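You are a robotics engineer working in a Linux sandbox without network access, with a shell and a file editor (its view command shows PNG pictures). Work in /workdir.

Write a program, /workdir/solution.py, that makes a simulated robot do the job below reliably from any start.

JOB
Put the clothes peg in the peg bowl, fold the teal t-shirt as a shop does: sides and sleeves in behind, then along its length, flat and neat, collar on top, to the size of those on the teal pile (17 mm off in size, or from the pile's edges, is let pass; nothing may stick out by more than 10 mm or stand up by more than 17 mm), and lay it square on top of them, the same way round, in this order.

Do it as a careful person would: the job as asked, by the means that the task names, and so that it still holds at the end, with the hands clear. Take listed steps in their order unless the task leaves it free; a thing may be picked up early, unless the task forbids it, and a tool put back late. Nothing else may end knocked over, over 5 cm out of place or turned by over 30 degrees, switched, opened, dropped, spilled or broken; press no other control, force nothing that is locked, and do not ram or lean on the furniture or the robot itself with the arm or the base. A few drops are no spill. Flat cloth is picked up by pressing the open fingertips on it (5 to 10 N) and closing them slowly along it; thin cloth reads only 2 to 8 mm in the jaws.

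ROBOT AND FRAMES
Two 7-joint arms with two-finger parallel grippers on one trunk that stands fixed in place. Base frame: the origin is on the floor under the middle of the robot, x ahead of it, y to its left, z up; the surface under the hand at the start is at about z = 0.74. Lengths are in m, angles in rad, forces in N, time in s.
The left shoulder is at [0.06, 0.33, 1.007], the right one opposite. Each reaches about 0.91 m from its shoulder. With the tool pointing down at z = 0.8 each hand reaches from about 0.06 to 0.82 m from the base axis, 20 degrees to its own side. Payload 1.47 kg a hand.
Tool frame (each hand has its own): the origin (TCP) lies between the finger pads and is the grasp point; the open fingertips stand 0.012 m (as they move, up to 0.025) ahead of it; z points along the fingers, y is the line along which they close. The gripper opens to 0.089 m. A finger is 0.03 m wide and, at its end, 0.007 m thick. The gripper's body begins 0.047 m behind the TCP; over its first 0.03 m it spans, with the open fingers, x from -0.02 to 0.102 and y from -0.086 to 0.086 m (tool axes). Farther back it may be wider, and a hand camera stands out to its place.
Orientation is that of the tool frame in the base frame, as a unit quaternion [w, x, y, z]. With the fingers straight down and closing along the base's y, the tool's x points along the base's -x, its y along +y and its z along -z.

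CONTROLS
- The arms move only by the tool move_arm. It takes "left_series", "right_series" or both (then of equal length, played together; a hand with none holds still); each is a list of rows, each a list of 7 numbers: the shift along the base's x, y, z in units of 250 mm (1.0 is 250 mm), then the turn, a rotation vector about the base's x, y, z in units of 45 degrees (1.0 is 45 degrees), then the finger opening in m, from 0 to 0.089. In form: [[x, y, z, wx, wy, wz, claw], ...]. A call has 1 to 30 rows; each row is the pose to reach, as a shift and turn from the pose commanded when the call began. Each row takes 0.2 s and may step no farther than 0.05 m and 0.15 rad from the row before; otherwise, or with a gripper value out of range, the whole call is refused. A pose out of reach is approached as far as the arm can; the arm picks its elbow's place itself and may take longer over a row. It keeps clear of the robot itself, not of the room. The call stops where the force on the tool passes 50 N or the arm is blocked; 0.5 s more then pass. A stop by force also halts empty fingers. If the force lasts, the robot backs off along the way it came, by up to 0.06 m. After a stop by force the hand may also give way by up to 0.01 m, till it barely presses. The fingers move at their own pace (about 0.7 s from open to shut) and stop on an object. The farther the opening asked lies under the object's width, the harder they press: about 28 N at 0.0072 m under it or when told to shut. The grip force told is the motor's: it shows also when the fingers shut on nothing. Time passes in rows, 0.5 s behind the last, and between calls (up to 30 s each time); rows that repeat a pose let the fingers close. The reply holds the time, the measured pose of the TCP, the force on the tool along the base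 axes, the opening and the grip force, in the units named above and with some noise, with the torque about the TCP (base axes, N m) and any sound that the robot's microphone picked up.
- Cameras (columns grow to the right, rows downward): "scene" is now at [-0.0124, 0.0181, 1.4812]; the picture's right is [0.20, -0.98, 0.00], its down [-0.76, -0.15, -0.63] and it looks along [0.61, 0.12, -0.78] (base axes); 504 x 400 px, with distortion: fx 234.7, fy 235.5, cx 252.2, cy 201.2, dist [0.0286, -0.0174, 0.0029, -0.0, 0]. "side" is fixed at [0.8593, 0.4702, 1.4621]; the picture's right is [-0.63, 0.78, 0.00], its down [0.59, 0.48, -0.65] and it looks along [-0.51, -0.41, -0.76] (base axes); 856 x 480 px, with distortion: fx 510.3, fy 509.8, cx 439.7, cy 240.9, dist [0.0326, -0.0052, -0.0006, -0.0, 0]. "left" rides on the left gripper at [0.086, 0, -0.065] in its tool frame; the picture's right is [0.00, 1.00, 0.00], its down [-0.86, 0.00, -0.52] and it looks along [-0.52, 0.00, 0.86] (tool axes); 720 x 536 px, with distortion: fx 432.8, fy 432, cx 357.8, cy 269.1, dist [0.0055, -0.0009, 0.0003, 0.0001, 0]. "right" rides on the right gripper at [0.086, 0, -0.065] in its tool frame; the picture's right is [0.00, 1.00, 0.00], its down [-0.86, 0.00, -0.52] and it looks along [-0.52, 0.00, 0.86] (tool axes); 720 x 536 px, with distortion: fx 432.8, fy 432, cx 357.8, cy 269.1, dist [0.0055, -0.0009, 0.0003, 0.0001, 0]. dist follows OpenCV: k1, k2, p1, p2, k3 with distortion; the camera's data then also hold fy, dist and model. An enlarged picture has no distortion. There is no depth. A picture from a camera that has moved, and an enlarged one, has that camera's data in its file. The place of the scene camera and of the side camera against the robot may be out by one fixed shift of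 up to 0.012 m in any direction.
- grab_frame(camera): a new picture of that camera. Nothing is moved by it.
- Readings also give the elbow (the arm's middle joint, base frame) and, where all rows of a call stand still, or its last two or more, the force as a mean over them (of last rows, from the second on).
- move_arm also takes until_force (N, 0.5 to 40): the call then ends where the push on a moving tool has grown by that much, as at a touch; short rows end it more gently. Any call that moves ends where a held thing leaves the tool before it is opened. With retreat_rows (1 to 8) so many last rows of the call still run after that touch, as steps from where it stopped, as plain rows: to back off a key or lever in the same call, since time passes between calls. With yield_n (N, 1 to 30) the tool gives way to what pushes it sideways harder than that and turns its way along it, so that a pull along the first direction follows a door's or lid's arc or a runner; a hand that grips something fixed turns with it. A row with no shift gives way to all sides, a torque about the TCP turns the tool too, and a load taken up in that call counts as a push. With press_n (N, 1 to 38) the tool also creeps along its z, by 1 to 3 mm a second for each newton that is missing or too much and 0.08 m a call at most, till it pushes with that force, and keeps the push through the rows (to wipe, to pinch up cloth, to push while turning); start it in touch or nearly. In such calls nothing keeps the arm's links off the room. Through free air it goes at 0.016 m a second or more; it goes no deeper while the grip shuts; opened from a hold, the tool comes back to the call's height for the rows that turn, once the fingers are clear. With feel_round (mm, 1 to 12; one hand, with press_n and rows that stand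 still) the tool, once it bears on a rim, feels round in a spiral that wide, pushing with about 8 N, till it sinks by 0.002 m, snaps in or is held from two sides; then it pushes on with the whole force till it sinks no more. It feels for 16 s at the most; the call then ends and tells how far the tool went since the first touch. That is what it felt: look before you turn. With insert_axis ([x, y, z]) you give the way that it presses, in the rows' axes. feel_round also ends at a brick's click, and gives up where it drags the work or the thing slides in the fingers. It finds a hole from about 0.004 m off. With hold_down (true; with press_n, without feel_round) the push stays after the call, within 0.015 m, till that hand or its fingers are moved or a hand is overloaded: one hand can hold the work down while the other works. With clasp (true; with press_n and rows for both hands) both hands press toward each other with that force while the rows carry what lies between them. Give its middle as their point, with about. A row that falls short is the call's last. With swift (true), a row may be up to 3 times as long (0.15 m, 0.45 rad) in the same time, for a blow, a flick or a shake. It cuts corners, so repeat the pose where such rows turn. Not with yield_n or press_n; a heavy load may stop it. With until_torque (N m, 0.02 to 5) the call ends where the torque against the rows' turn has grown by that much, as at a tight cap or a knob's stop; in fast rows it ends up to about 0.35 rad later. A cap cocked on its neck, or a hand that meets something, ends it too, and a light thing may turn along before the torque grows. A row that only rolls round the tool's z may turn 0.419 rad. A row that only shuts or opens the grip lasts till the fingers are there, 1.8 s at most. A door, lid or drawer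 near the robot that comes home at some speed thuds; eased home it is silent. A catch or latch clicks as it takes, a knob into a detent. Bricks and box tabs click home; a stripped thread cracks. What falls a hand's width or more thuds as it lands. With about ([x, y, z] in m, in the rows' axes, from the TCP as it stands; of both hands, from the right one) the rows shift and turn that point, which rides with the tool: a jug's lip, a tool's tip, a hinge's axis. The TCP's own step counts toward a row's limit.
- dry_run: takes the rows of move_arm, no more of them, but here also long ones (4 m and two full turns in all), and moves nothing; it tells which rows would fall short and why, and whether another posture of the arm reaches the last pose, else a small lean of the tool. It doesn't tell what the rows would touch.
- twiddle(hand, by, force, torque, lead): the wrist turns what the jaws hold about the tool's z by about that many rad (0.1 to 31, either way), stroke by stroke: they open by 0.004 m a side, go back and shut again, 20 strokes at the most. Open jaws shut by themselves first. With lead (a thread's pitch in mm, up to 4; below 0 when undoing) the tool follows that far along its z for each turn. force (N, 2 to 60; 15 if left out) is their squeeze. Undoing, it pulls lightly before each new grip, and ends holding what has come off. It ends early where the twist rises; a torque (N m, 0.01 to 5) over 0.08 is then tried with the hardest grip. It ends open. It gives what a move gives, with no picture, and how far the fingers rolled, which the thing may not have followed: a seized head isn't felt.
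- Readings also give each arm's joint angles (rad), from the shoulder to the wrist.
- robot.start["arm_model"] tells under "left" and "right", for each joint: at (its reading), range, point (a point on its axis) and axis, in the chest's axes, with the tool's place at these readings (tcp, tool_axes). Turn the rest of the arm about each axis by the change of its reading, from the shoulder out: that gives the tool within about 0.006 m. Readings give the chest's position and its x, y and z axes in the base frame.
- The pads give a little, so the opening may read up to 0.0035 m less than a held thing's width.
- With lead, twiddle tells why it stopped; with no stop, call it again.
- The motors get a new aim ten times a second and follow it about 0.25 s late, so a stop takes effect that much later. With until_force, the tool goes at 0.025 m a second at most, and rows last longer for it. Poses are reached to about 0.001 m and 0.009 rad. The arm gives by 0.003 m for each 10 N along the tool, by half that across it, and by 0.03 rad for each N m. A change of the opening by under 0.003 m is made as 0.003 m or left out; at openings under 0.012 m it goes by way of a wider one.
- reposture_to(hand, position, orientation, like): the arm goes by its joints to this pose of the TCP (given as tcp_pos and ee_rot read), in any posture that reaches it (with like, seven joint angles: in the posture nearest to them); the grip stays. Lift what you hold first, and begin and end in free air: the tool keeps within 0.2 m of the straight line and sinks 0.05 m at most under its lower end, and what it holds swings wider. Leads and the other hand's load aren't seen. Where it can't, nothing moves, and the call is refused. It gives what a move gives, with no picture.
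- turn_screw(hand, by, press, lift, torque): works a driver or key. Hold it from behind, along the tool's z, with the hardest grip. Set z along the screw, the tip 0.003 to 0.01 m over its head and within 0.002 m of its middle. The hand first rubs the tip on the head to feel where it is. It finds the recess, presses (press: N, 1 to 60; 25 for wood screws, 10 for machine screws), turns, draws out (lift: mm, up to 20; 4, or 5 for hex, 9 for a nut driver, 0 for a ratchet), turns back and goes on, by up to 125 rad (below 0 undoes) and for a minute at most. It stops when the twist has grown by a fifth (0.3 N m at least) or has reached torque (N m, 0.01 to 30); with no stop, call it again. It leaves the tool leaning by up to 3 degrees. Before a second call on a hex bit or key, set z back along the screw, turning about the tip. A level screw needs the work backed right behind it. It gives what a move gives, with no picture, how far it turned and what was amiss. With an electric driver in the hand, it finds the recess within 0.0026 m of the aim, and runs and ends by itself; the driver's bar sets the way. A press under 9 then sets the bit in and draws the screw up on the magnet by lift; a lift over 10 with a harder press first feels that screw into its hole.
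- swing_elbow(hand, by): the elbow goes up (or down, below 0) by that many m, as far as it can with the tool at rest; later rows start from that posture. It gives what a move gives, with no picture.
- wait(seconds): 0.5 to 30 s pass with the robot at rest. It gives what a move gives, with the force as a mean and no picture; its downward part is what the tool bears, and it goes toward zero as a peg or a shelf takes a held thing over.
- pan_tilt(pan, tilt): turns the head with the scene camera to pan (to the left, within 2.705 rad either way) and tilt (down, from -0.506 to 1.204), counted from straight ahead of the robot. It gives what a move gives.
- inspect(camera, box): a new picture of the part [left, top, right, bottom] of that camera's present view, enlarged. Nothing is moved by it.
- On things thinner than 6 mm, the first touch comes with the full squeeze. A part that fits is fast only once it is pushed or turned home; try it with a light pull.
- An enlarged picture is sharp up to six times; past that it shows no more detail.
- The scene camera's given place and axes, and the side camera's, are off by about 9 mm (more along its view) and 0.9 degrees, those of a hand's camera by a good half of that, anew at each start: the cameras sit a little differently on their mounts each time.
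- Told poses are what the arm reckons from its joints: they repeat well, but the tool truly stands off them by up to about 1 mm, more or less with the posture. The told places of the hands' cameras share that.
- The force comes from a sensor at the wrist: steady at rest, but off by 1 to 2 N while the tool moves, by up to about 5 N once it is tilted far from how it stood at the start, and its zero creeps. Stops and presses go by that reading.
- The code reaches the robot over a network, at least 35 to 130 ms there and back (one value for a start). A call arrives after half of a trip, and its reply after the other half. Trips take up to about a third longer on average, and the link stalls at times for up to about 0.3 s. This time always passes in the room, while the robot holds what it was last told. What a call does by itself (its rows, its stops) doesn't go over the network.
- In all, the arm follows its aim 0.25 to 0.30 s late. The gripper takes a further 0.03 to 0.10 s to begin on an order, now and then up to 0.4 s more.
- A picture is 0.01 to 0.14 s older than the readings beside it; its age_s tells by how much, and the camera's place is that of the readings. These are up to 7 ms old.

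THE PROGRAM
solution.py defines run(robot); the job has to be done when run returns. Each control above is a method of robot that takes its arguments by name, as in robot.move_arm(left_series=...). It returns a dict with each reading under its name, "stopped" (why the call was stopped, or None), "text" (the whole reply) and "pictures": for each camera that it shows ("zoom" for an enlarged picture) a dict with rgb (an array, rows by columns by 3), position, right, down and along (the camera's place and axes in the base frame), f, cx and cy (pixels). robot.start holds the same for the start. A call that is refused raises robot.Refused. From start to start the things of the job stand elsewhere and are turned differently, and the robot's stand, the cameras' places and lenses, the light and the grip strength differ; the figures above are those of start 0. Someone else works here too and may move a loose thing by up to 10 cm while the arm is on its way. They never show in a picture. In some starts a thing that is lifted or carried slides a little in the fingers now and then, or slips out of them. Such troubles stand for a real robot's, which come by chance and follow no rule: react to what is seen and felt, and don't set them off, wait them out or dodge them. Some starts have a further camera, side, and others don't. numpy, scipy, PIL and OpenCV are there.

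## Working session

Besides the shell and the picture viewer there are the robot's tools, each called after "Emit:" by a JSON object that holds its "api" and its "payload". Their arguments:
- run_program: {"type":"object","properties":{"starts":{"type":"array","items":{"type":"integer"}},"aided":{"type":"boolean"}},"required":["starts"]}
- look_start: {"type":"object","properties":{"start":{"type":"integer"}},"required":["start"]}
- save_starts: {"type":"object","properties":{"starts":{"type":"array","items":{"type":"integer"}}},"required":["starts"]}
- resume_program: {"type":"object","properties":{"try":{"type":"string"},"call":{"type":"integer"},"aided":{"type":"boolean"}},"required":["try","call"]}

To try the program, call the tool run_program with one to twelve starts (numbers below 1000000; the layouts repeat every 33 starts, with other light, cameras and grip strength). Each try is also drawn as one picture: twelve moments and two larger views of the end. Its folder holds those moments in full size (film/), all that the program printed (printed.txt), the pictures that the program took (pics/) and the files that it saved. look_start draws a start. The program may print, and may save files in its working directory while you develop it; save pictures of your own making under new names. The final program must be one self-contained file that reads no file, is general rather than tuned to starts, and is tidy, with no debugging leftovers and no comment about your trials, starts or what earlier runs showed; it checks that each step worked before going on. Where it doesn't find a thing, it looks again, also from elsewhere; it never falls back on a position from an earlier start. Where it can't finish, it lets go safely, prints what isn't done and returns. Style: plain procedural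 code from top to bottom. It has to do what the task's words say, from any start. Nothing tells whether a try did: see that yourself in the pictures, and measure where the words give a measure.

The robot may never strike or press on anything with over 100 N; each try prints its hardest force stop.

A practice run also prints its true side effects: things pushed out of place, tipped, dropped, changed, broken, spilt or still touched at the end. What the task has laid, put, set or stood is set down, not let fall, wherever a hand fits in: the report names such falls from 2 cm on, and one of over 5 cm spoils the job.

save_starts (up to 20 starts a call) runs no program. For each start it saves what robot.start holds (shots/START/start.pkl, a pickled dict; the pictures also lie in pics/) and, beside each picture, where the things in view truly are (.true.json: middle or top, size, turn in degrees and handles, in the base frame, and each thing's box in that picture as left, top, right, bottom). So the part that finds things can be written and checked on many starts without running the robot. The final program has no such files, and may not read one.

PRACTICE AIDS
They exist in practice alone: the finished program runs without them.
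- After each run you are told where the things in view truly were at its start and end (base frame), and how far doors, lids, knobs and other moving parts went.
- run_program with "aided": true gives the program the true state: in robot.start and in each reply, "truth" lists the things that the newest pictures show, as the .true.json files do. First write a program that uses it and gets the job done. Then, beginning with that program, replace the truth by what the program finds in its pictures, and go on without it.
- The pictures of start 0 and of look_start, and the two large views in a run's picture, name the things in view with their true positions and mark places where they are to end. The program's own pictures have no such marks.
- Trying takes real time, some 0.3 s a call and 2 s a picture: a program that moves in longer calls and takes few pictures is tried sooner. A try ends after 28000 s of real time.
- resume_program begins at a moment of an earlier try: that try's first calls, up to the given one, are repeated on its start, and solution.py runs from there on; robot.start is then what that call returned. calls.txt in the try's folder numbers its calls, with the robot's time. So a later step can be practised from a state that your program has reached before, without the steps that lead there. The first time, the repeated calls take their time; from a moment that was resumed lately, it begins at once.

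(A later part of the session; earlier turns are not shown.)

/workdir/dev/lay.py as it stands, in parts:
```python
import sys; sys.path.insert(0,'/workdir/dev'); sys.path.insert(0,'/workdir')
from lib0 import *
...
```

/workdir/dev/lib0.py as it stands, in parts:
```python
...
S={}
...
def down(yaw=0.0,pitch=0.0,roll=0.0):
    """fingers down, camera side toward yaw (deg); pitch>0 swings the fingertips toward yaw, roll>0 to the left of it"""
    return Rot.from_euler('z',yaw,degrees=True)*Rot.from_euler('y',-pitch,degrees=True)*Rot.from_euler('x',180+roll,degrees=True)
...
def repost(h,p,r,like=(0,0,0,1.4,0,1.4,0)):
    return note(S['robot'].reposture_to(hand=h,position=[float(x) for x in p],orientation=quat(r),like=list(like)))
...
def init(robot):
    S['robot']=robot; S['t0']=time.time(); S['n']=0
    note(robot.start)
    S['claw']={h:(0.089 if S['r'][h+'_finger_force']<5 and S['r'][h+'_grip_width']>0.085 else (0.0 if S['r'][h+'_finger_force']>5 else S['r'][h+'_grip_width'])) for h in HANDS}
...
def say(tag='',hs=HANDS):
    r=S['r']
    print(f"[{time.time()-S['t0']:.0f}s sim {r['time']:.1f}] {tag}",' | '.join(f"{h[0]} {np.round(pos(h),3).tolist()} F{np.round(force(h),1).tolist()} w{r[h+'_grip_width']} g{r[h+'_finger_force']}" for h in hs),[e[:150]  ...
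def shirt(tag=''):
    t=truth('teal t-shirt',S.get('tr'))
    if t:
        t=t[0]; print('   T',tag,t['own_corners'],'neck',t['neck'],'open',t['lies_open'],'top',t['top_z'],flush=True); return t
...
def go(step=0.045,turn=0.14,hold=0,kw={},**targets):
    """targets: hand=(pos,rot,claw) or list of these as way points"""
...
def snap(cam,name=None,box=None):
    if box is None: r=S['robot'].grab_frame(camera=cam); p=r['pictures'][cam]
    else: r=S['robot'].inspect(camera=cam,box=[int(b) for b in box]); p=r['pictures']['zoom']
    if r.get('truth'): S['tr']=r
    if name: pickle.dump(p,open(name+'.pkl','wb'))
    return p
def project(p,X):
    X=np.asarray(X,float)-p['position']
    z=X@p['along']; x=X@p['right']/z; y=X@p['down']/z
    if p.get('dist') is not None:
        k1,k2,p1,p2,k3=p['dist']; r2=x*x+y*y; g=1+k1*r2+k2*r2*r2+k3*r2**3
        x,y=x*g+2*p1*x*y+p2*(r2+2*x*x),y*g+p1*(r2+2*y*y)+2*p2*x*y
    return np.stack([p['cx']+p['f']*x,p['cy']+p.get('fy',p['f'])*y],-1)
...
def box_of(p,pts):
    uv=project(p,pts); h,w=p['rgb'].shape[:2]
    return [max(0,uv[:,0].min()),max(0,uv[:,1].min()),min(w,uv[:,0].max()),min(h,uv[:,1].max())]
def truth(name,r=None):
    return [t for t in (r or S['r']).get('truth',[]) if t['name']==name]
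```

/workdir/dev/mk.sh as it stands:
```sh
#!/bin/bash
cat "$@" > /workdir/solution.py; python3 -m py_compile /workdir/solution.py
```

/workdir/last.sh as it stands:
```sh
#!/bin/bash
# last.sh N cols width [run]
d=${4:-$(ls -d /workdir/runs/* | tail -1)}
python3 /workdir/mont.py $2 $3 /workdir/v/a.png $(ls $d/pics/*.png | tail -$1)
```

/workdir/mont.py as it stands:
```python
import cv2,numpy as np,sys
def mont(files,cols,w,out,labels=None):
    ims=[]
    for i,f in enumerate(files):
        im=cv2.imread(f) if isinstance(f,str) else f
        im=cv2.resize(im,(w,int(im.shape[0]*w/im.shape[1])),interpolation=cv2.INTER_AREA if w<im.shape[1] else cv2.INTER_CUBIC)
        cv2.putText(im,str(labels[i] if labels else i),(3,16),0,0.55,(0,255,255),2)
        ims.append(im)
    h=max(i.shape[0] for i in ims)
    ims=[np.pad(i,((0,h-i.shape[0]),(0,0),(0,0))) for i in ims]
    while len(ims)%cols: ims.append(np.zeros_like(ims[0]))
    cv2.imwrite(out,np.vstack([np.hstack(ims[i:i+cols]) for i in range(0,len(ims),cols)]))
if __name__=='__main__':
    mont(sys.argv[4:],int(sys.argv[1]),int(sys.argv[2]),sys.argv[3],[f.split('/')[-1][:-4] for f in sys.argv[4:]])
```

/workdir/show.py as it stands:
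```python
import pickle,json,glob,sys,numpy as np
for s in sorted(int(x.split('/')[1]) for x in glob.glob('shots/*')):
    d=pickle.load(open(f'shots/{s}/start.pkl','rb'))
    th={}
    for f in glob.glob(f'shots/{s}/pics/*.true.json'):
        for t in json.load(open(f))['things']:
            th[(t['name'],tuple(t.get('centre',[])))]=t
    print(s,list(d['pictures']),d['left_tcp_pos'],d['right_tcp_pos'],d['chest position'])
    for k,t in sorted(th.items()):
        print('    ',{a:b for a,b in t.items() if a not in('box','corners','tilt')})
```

Emit:
{"api": "resume_program", "payload": {"try": "runs/006_start4", "call": 36, "aided": true}}

```text
start 4: the program ran to its end; ended at 69 s after 21 calls; force stops 0; side effects: none; picture: runs/007_start4/film.png
truly, at the start (base frame, m): clothes peg middle [0.471, 0.173, 0.746], turned -159.0 degrees; peg bowl middle [0.399, -0.182, 0.763], turned -86.0 degrees; teal t-shirt middle [0.593, 0.288, 0.766], its own corners (two of the hem, then the upper outer ends) [[0.611, 0.282, 0.741], [0.574, 0.338, 0.741], [0.551, 0.373, 0.745], [0.662, 0.217, 0.741]], the middle of its top edge [0.587, 0.402, 0.741], 24% lying open; folded teal t-shirt middle [0.628, -0.036, 0.771], turned -83.0 degrees; folded teal t-shirt middle [0.64, -0.027, 0.75], turned -86.0 degrees
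truly, at the end (base frame, m): clothes peg middle [0.471, 0.173, 0.746], turned -159.0 degrees; peg bowl middle [0.399, -0.182, 0.763], turned -86.0 degrees; teal t-shirt middle [0.44, 0.478, 0.748], its own corners (two of the hem, then the upper outer ends) [[0.583, 0.65, 0.742], [0.621, 0.344, 0.747], [0.356, 0.231, 0.751], [0.374, 0.664, 0.766]], the middle of its top edge [0.439, 0.44, 0.763], 61% lying open; folded teal t-shirt middle [0.628, -0.036, 0.771], turned -83.0 degrees
0.28, 1.25] F[0.9, -0.6, 0.4] w0.0052 g27.9 | r [0.551, -0.12, 1.25] F[-0.8, 0.0, 0.8] w0.0029 g9.9 
   T  [[0.551, 0.267, 0.961], [0.555, -0.027, 0.941], [0.557, -0.113, 1.239], [0.57, 0.254, 1.244]] neck [0.626, 0.063, 1.193] open 0.23 top 1.273
[13s sim 54.0] str l [0.55, 0.294, 1.25] F[0.7, -1.4, 0.5] w0.0052 g27.9 | r [0.551, -0.12, 1.25] F[-0.8, 0.1, 0.8] w0.0029 g10.0 
   T  [[0.551, 0.271, 0.961], [0.567, -0.02, 0.946], [0.557, -0.113, 1.239], [0.57, 0.269, 1.244]] neck [0.626, 0.074, 1.199] open 0.21 top 1.273
[18s sim 55.0] str l [0.55, 0.309, 1.25] F[0.7, -1.3, 0.5] w0.0052 g28.3 | r [0.551, -0.12, 1.25] F[-0.6, 0.5, 0.7] w0.0029 g10.4 
   T  [[0.545, 0.276, 0.964], [0.567, -0.013, 0.952], [0.557, -0.113, 1.239], [0.57, 0.283, 1.244]] neck [0.626, 0.086, 1.215] open 0.21 top 1.273
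[22s sim 56.0] str l [0.549, 0.323, 1.25] F[1.1, -2.5, 0.5] w0.0052 g28.1 | r [0.55, -0.12, 1.25] F[-0.7, 1.0, 0.7] w0.0029 g10.0 
   T  [[0.545, 0.282, 0.968], [0.57, -0.006, 0.96], [0.557, -0.113, 1.239], [0.57, 0.298, 1.244]] neck [0.619, 0.096, 1.224] open 0.2 top 1.273
[33s sim 58.6] over l [0.6, 0.659, 1.119] F[0.9, -2.3, 0.0] w0.0052 g27.8 | r [0.599, 0.222, 1.119] F[-0.5, 1.2, 0.3] w0.0029 g10.0 
   T  [[0.594, 0.627, 0.834], [0.622, 0.34, 0.823], [0.605, 0.225, 1.106], [0.623, 0.639, 1.105]] neck [0.669, 0.439, 1.08] open 0.19 top 1.137
[49s sim 62.2] laid l [0.351, 0.658, 0.768] F[3.1, -2.4, 6.6] w0.0052 g27.8 | r [0.352, 0.218, 0.768] F[1.5, 1.6, 3.7] w0.0029 g9.9 
   T  [[0.58, 0.649, 0.742], [0.622, 0.344, 0.746], [0.357, 0.222, 0.754], [0.374, 0.637, 0.755]] neck [0.435, 0.441, 0.766] open 0.57 top 0.787
[60s sim 64.4] open l [0.351, 0.657, 0.77] F[0.9, -0.6, 0.3] w0.0391 g0.0 | r [0.35, 0.219, 0.768] F[-1.2, 0.8, 4.4] w0.0397 g0.0 
[63s sim 65.7] off l [0.32, 0.699, 0.866] F[1.0, -0.6, 0.5] w0.0391 g0.0 | r [0.32, 0.178, 0.865] F[-0.6, -0.6, 0.7] w0.0397 g0.0 
[65s sim 68.5] look l [0.55, 0.44, 1.199] F[0.9, -0.3, 0.2] w0.0887 g0.1 | r [0.399, -0.2, 1.1] F[0.3, 0.2, 0.5] w0.0397 g0.1 
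   T  [[0.583, 0.65, 0.742], [0.621, 0.344, 0.747], [0.356, 0.231, 0.751], [0.374, 0.664, 0.766]] neck [0.439, 0.44, 0.763] open 0.61 top 0.773
{'name': 'teal t-shirt', 'centre': [0.44, 0.478, 0.748], 'corners': [[0.353, 0.677, 0.753], [0.349, 0.23, 0.743], [0.621, 0.344, 0.747], [0.589, 0.647, 0.749]], 'top_z': 0.773, 'own_corners': [[0.583, 0.65, 0.742], [0.621, 0.344, 0.747], [0.356, 0.231, 0.751], [0.374, 0.664, 0.766]], 'lies_open': 0.61, 'neck': [0.439, 0.44, 0.763]}
```

```bash
cd /workdir; ./last.sh 6 3 660
```

```text
(no output)
```

View /workdir/v/a.png

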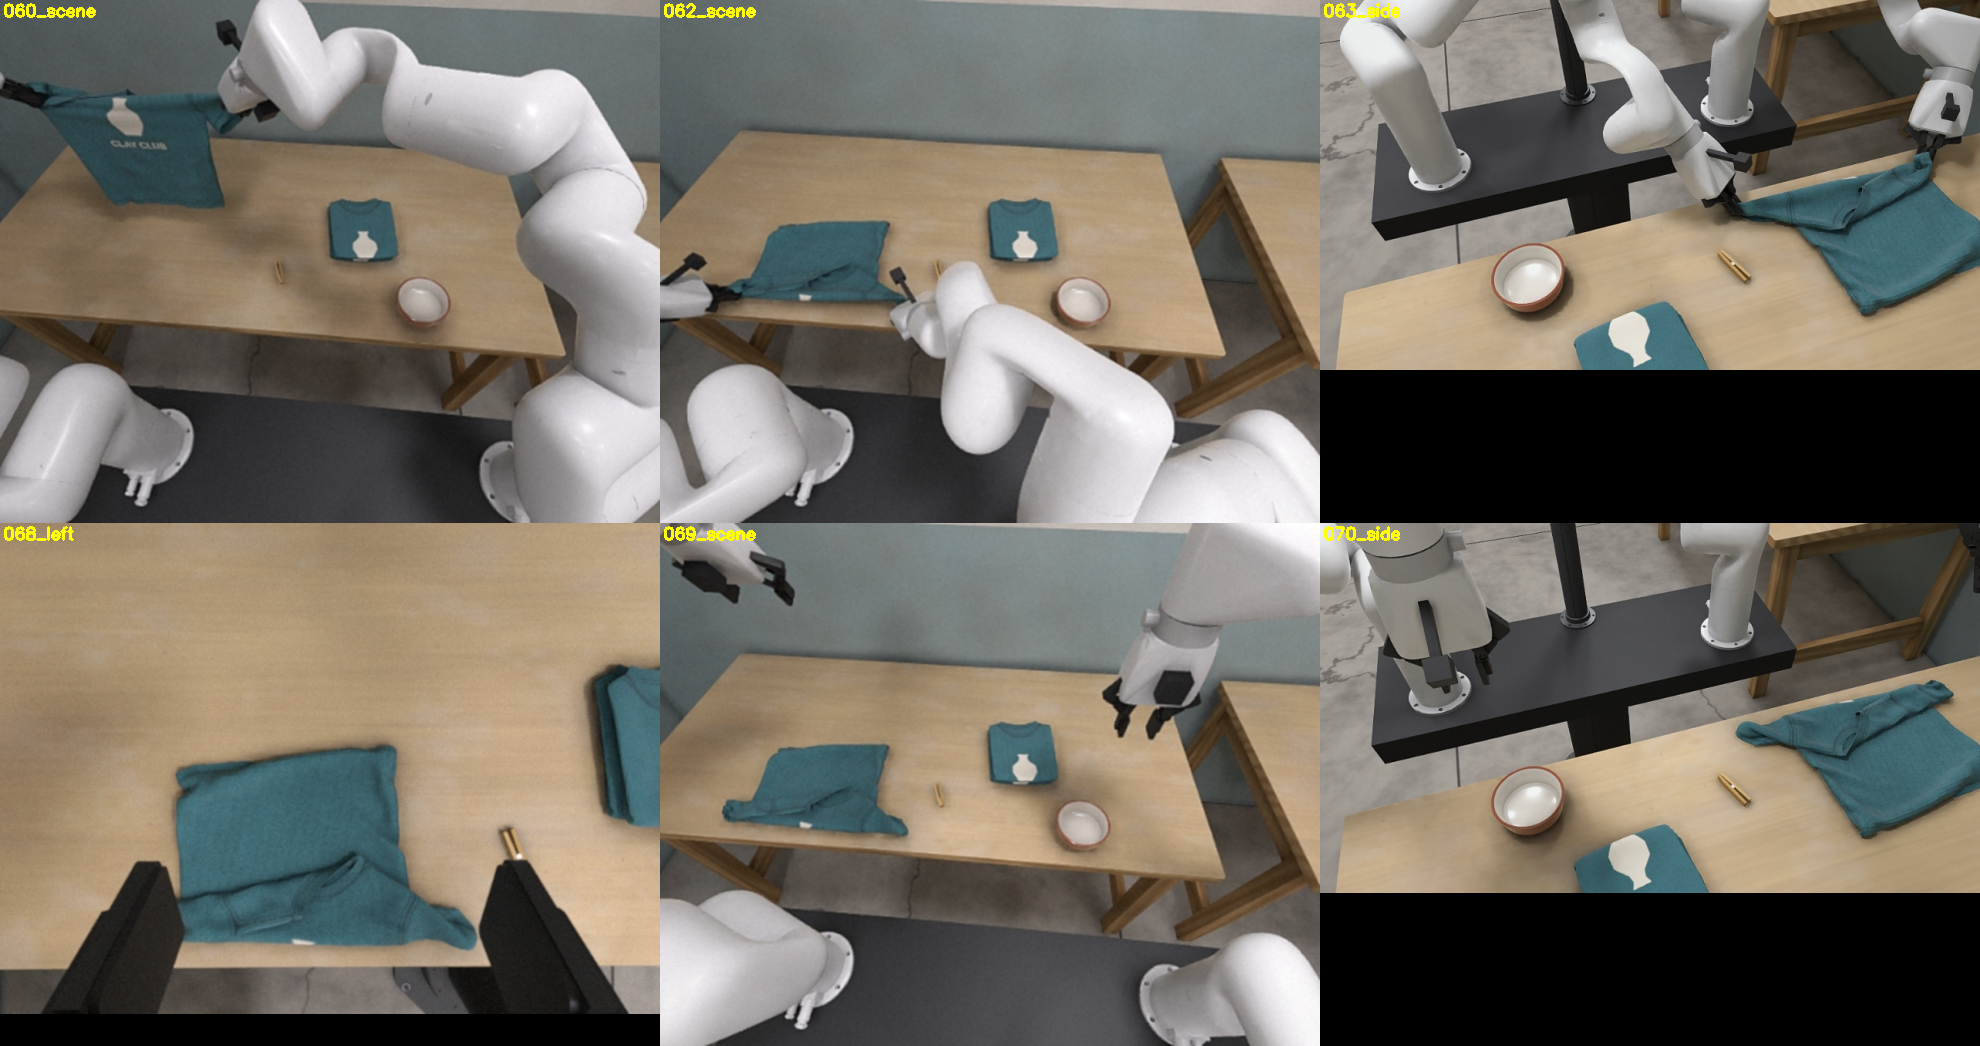

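```bash
cd /workdir; tail -1 runs/007_start4/calls.txt; cat >> dev/lib0.py <<'E'
def zoom(cam,c,r,z=0.75,name=None):
    p=S.get('pic_'+cam) or snap(cam)
    return snap(cam,name,box_of(p,[[c[0]+a,c[1]+b,z] for a in(-r,r) for b in(-r,r)]))
def lookdown(h,c,z=1.15,claw=0.089):
    go(**{h:([c[0]+0.04,c[1],z],down(0,31),claw)})
E
cat > dev/e3.py <<'E'
def run(robot):
    init(robot); say('start'); shirt()
    lookdown('left',[0.42,0.44],1.0)
    zoom('left',[0.42,0.44],0.09); zoom('left',[0.40,0.28],0.09); zoom('left',[0.58,0.38],0.09)
    go(left=([0.44,0.385,0.80],down(90),0.035)); say('above'); snap('left')
    go(left=([0.44,0.385,0.74],),step=0.02,kw=dict(until_force=2)); say('touch'); snap('left')
    go(left=(None,None,0),kw=dict(press_n=4)); say('pinch'); snap('left')
    go(left=([0.44,0.385,0.85],)); say('lift'); snap('left'); snap('side'); shirt()
E
dev/mk.sh dev/lib0.py dev/e3.py
```

```text
57 68.8 s grab_frame
```

Emit:
{"api": "resume_program", "payload": {"try": "runs/007_start4", "call": 57, "aided": true}}

```text
start 4: the program ran to its end; ended at 80 s after 16 calls; force stops 0; side effects: smock is still touched; picture: runs/008_start4/film.png
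truly, at the start (base frame, m): clothes peg middle [0.471, 0.173, 0.746], turned -159.0 degrees; peg bowl middle [0.399, -0.182, 0.763], turned -86.0 degrees; teal t-shirt middle [0.593, 0.288, 0.766], its own corners (two of the hem, then the upper outer ends) [[0.611, 0.282, 0.741], [0.574, 0.338, 0.741], [0.551, 0.373, 0.745], [0.662, 0.217, 0.741]], the middle of its top edge [0.587, 0.402, 0.741], 24% lying open; folded teal t-shirt middle [0.628, -0.036, 0.771], turned -83.0 degrees; folded teal t-shirt middle [0.64, -0.027, 0.75], turned -86.0 degrees
truly, at the end (base frame, m): clothes peg middle [0.471, 0.173, 0.746], turned -159.0 degrees; peg bowl middle [0.399, -0.182, 0.763], turned -86.0 degrees; teal t-shirt middle [0.449, 0.474, 0.756], its own corners (two of the hem, then the upper outer ends) [[0.584, 0.65, 0.742], [0.621, 0.344, 0.747], [0.365, 0.243, 0.755], [0.38, 0.648, 0.767]], the middle of its top edge [0.46, 0.431, 0.794], 54% lying open; folded teal t-shirt middle [0.628, -0.036, 0.771], turned -83.0 degrees
[0s sim 68.8] start l [0.55, 0.439, 1.199] F[0.8, -0.2, 0.3] w0.0887 g0.0 | r [0.4, -0.2, 1.1] F[0.1, 0.1, 0.2] w0.0397 g0.0 ['taken']
   T  [[0.583, 0.65, 0.742], [0.621, 0.344, 0.747], [0.356, 0.231, 0.751], [0.374, 0.664, 0.766]] neck [0.439, 0.44, 0.763] open 0.61 top 0.773
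[6s sim 74.2] above l [0.44, 0.384, 0.8] F[0.0, 0.1, 0.2] w0.0345 g0.0 | r [0.4, -0.199, 1.101] F[0.0, 0.0, 0.3] w0.0397 g0.1 
[11s sim 76.4] touch l [0.44, 0.386, 0.77] F[0.5, 0.2, 1.7] w0.0348 g0.3 | r [0.399, -0.199, 1.101] F[0.0, -0.1, 0.6] w0.0397 g0.1 ["stopped in row 2 (left hand): the force on the tool changed by as much as was asked; the commanded pose now lies on the row's line, as far along as th"]
[20s sim 78.6] pinch l [0.44, 0.386, 0.77] F[-1.0, 0.0, 4.9] w0.0029 g27.7 | r [0.399, -0.2, 1.101] F[0.2, 0.1, 0.3] w0.0397 g0.0 
[25s sim 79.7] lift l [0.44, 0.385, 0.848] F[-0.4, 0.3, 0.2] w0.0029 g28.6 | r [0.399, -0.199, 1.101] F[-0.1, 0.0, 0.5] w0.0397 g0.0 
   T  [[0.584, 0.65, 0.742], [0.621, 0.344, 0.747], [0.365, 0.243, 0.755], [0.38, 0.648, 0.767]] neck [0.459, 0.431, 0.794] open 0.54 top 0.835
```

```bash
cd /workdir; python3 mont.py 3 660 v/a.png $(ls runs/008*/pics/*zoom.png) $(ls runs/008*/pics/*.png | tail -3)
```

```text
(no output)
```

View /workdir/v/a.png

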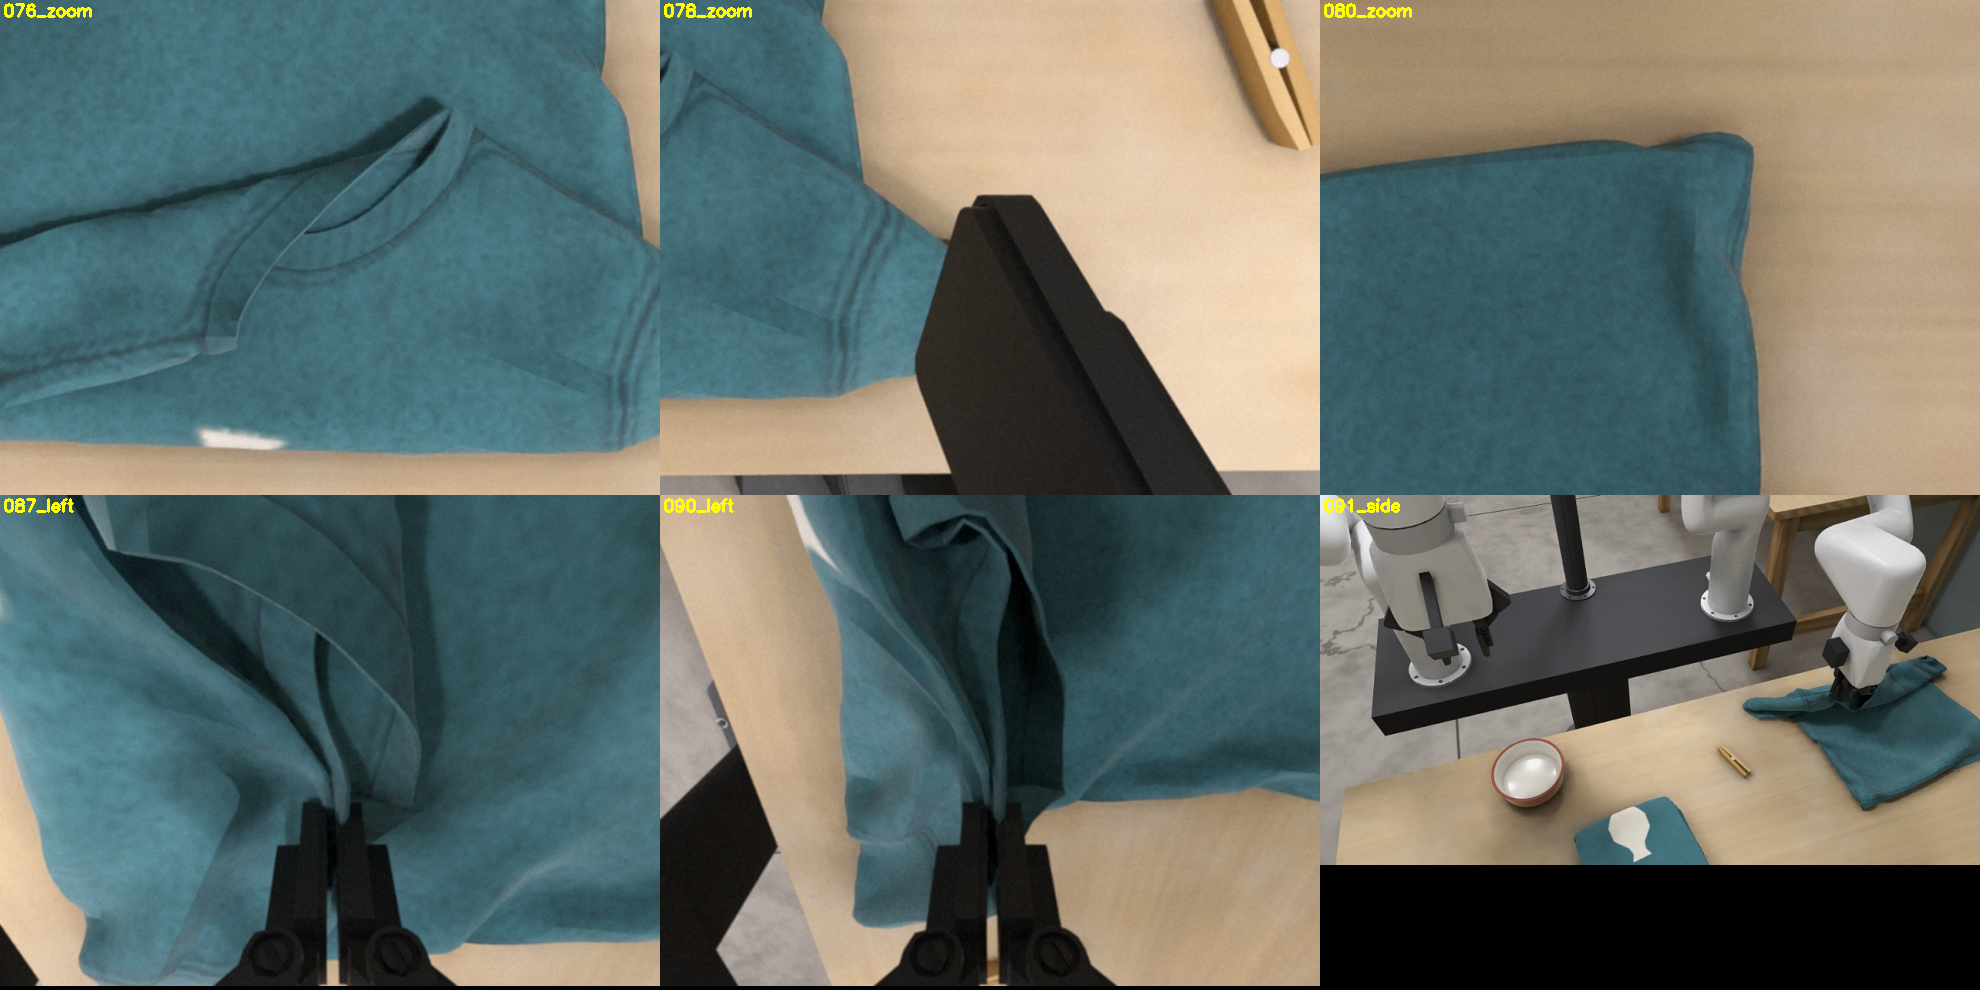

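```bash
cd /workdir; cat > top.py <<'E'
"""top.py out x0 x1 y0 y1 z px cols files... : top-down rectified views with a 5 cm grid (up = +x, left = +y)"""
import sys,json; sys.path.insert(0,'/workdir/dev')
from lib0 import *
from mont import mont
def load(f):
    p=json.load(open(f[:-4]+'.json'))
    p={k:(np.array(v) if isinstance(v,list) else v) for k,v in p.items()}
    p['rgb']=cv2.imread(f)[...,::-1].copy(); return p
def top(p,x0,x1,y0,y1,z,res,grid=True,gain=1.0):
    X,Y=np.meshgrid(np.arange(x1,x0,-res),np.arange(y1,y0,-res),indexing='ij')
    uv=project(p,np.stack([X,Y,np.full_like(X,z)],-1)).astype(np.float32)
    im=cv2.remap(p['rgb'][...,::-1].copy(),uv[...,0],uv[...,1],cv2.INTER_CUBIC)
    im=(255*(im/255.)**(1/gain)).astype(np.uint8)
    if grid:
        for x in np.arange(np.ceil(x0/.05)*.05,x1,.05):
            cv2.putText(im,f'{x:.2f}',(0,int((x1-x)/res)+4),0,0.38,(0,0,160),1)
            for y in np.arange(np.ceil(y0/.05)*.05,y1,.05):
                cv2.drawMarker(im,(int((y1-y)/res),int((x1-x)/res)),(0,0,255),0,5,1)
        for y in np.arange(np.ceil(y0/.05)*.05,y1,.05):
            cv2.putText(im,f'{y:.2f}'.replace('0.','.'),(int((y1-y)/res)-10,im.shape[0]-4),0,0.38,(0,0,160),1)
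    return im
if __name__=='__main__':
    x0,x1,y0,y1,z=map(float,sys.argv[2:7]); px=int(sys.argv[7]); fs=sys.argv[9:]
    ims=[top(load(f),x0,x1,y0,y1,z,(y1-y0)/px,gain=1.3) for f in fs]
    mont(ims,int(sys.argv[8]),ims[0].shape[1],sys.argv[1],[f.split('/')[-1][:-4] for f in fs])
E
python3 top.py v/a.png 0.28 0.68 0.18 0.72 0.75 900 1 runs/008*/pics/075_left.png || ls runs/008*/pics
```

```text
(no output)
```

View /workdir/v/a.png

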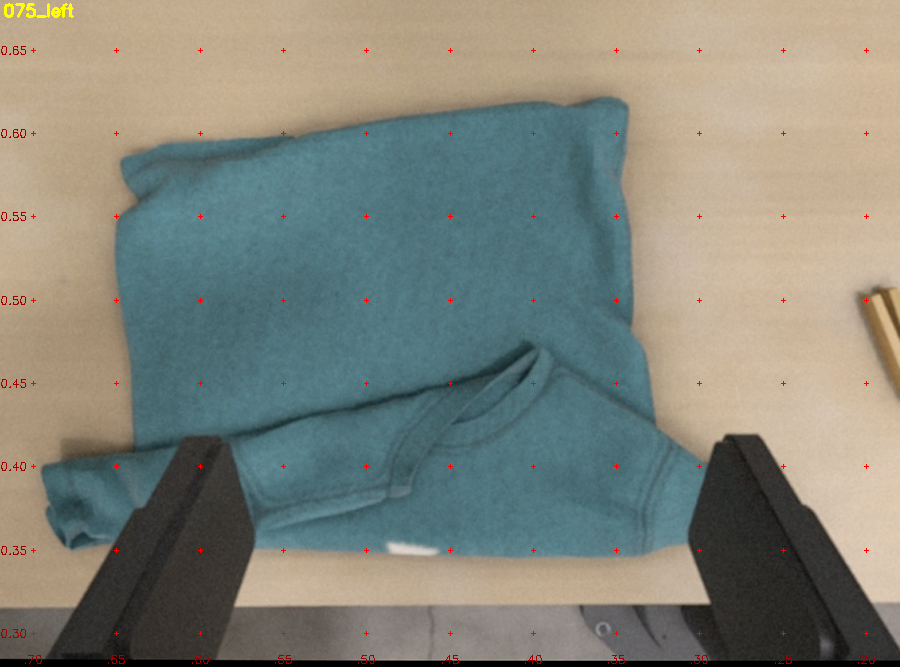

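```bash
cd /workdir; cat > dev/e3.py <<'E'
def run(robot):
    init(robot); say('start'); shirt()
    L=np.array([0.372,0.535]); R=np.array([0.432,0.352])
    go(left=([*L,0.86],down(90),0.035),right=([R[0]-0.05,R[1]-0.1,0.92],down(55,25),0.035)); say('above')
    go(left=([*L,0.782],),right=([R[0]-0.008,R[1]-0.012,0.782],)); say('near')
    go(left=(None,),right=(None,),hold=5,kw=dict(press_n=5)); say('press')
    go(left=(None,None,0),right=(None,None,0),kw=dict(press_n=5)); say('pinch')
    go(left=[([0.42,0.54,0.9],),([0.55,0.5,1.22],down(90,0))],right=[([0.42,0.35,0.9],),([0.55,0.31,1.22],down(55,55))]); say('lift'); snap('scene'); snap('side'); shirt()
E
dev/mk.sh dev/lib0.py dev/e3.py
```

```text
(no output)
```

Emit:
{"api": "resume_program", "payload": {"try": "runs/007_start4", "call": 57, "aided": true}}

```text
start 4: the program ran to its end; ended at 86 s after 7 calls; force stops 0; side effects: smock is still touched; picture: runs/009_start4/film.png
truly, at the start (base frame, m): clothes peg middle [0.471, 0.173, 0.746], turned -159.0 degrees; peg bowl middle [0.399, -0.182, 0.763], turned -86.0 degrees; teal t-shirt middle [0.593, 0.288, 0.766], its own corners (two of the hem, then the upper outer ends) [[0.611, 0.282, 0.741], [0.574, 0.338, 0.741], [0.551, 0.373, 0.745], [0.662, 0.217, 0.741]], the middle of its top edge [0.587, 0.402, 0.741], 24% lying open; folded teal t-shirt middle [0.628, -0.036, 0.771], turned -83.0 degrees; folded teal t-shirt middle [0.64, -0.027, 0.75], turned -86.0 degrees
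truly, at the end (base frame, m): clothes peg middle [0.471, 0.173, 0.746], turned -159.0 degrees; peg bowl middle [0.399, -0.182, 0.763], turned -86.0 degrees; teal t-shirt middle [0.55, 0.432, 1.112], its own corners (two of the hem, then the upper outer ends) [[0.581, 0.528, 0.929], [0.619, 0.303, 1.001], [0.567, 0.254, 1.073], [0.496, 0.591, 1.137]], the middle of its top edge [0.608, 0.416, 1.191], 17% lying open
[0s sim 68.8] start l [0.55, 0.439, 1.199] F[0.8, -0.2, 0.3] w0.0887 g0.0 | r [0.4, -0.2, 1.1] F[0.1, 0.1, 0.2] w0.0397 g0.0 ['taken']
   T  [[0.583, 0.65, 0.742], [0.621, 0.344, 0.747], [0.356, 0.231, 0.751], [0.374, 0.664, 0.766]] neck [0.439, 0.44, 0.763] open 0.61 top 0.773
[3s sim 73.4] above l [0.372, 0.536, 0.861] F[0.2, 0.1, 0.1] w0.0345 g0.0 | r [0.382, 0.252, 0.921] F[-0.4, -0.2, 0.7] w0.0348 g0.0 
[5s sim 74.9] near l [0.371, 0.535, 0.782] F[0.3, -0.1, 0.4] w0.0345 g0.1 | r [0.424, 0.339, 0.782] F[-0.3, -0.6, 0.2] w0.0348 g0.1 
[13s sim 76.8] press l [0.372, 0.536, 0.772] F[-0.5, -0.1, 2.9] w0.0345 g0.1 | r [0.427, 0.344, 0.773] F[-0.3, -0.3, 1.4] w0.0348 g0.2 
[37s sim 82.4] pinch l [0.374, 0.535, 0.772] F[1.5, -0.4, 5.2] w0.0064 g19.2 | r [0.428, 0.346, 0.772] F[-0.9, 0.0, 5.2] w0.0032 g2.9 
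[51s sim 86.3] lift l [0.547, 0.501, 1.218] F[0.1, -0.2, -0.2] w0.0061 g18.1 | r [0.55, 0.31, 1.216] F[-0.7, -0.1, 0.5] w0.0023 g27.8 
   T  [[0.581, 0.529, 0.929], [0.618, 0.302, 1.001], [0.568, 0.255, 1.073], [0.496, 0.591, 1.137]] neck [0.608, 0.416, 1.191] open 0.17 top 1.222
```

```bash
cd /workdir; ./last.sh 2 2 700; tail -1 $(ls -d runs/* | tail -1)/calls.txt
```

```text
64 86.4 s grab_frame
```

View /workdir/v/a.png

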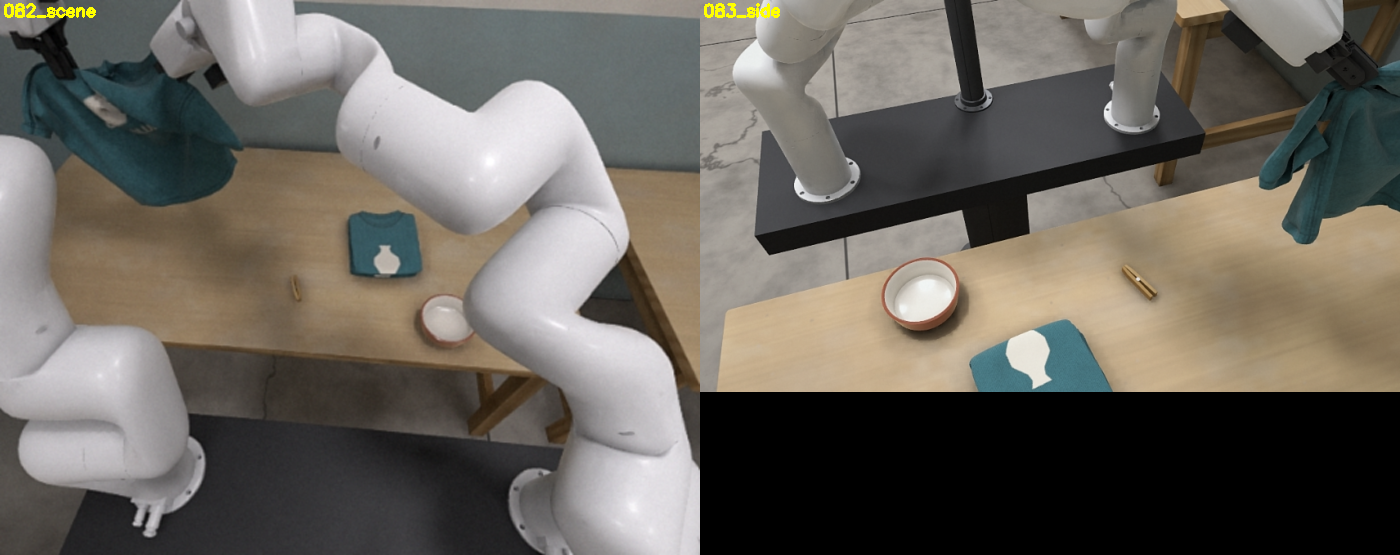

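```bash
cd /workdir
cat >> dev/lib0.py <<'E'
def heap_frame():
    ref=np.array([[0.598,0.294],[0.544,0.332],[0.509,0.356],[0.669,0.252],[0.532,0.397]])
    t=truth('teal t-shirt',S['tr'])[0]; cur=np.array(t['own_corners']+[t['neck']])[:,:2]
    a=(ref-ref.mean(0))@[1,1j]; b=(cur-cur.mean(0))@[1,1j]; w=(b*a.conj()).sum(); w/=abs(w)
    def f(p):
        z=((np.array(p)-ref.mean(0))@[1,1j])*w; return cur.mean(0)+[z.real,z.imag]
    return f,np.degrees(np.angle(w))
def pinch(h,xy,yaw,width=0.035,n=5,z=0.79,pitch=0):
    r=down(yaw,pitch); ax=r.apply([0,0,1]); tip=np.array([xy[0],xy[1],0.742])
    go(**{h:[(tip-ax*0.12,r,width),(tip-ax*(z-0.742),)]}); say('near',[h])
    go(**{h:(tip,)},step=0.02,kw=dict(until_force=2.5)); say('touch',[h])
    go(**{h:(None,None,0)},kw=dict(press_n=n)); say('pinch',[h])
E
cat > dev/e4.py <<'E'
def run(robot):
    init(robot); t=shirt()
    f,ang=heap_frame()
    k={0.593:0,0.513:1,0.569:2,0.588:3}[t['centre'][0]]
    g=f([(0.682,0.241),(0.494,0.388),(0.474,0.277),(0.635,0.205)][k]); c=np.array(t['centre'][:2])
    yaw=np.degrees(np.arctan2(*(g-c)[::-1])); yaw=(yaw+90)%180-90
    print(k,g,yaw)
    repost('left',[0.45,0.35,1.05],down(0)); repost('right',[0.35,-0.3,1.05],down(0))
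    go(right=([0.42,-0.22,1.08],down(90,115)))
    pinch('left',g,yaw,0.04); snap('left')
    go(left=[([g[0],g[1],0.95],),([0.45,0.22,1.30],down(0,30))]); say('lift'); snap('right'); shirt()
    for a in (-60,-120,60):
        go(left=(None,down(0,30)*Rot.from_euler('z',a,degrees=True)),turn=0.4); snap('right'); shirt()
E
dev/mk.sh dev/lib0.py dev/e4.py
```

```text
(no output)
```

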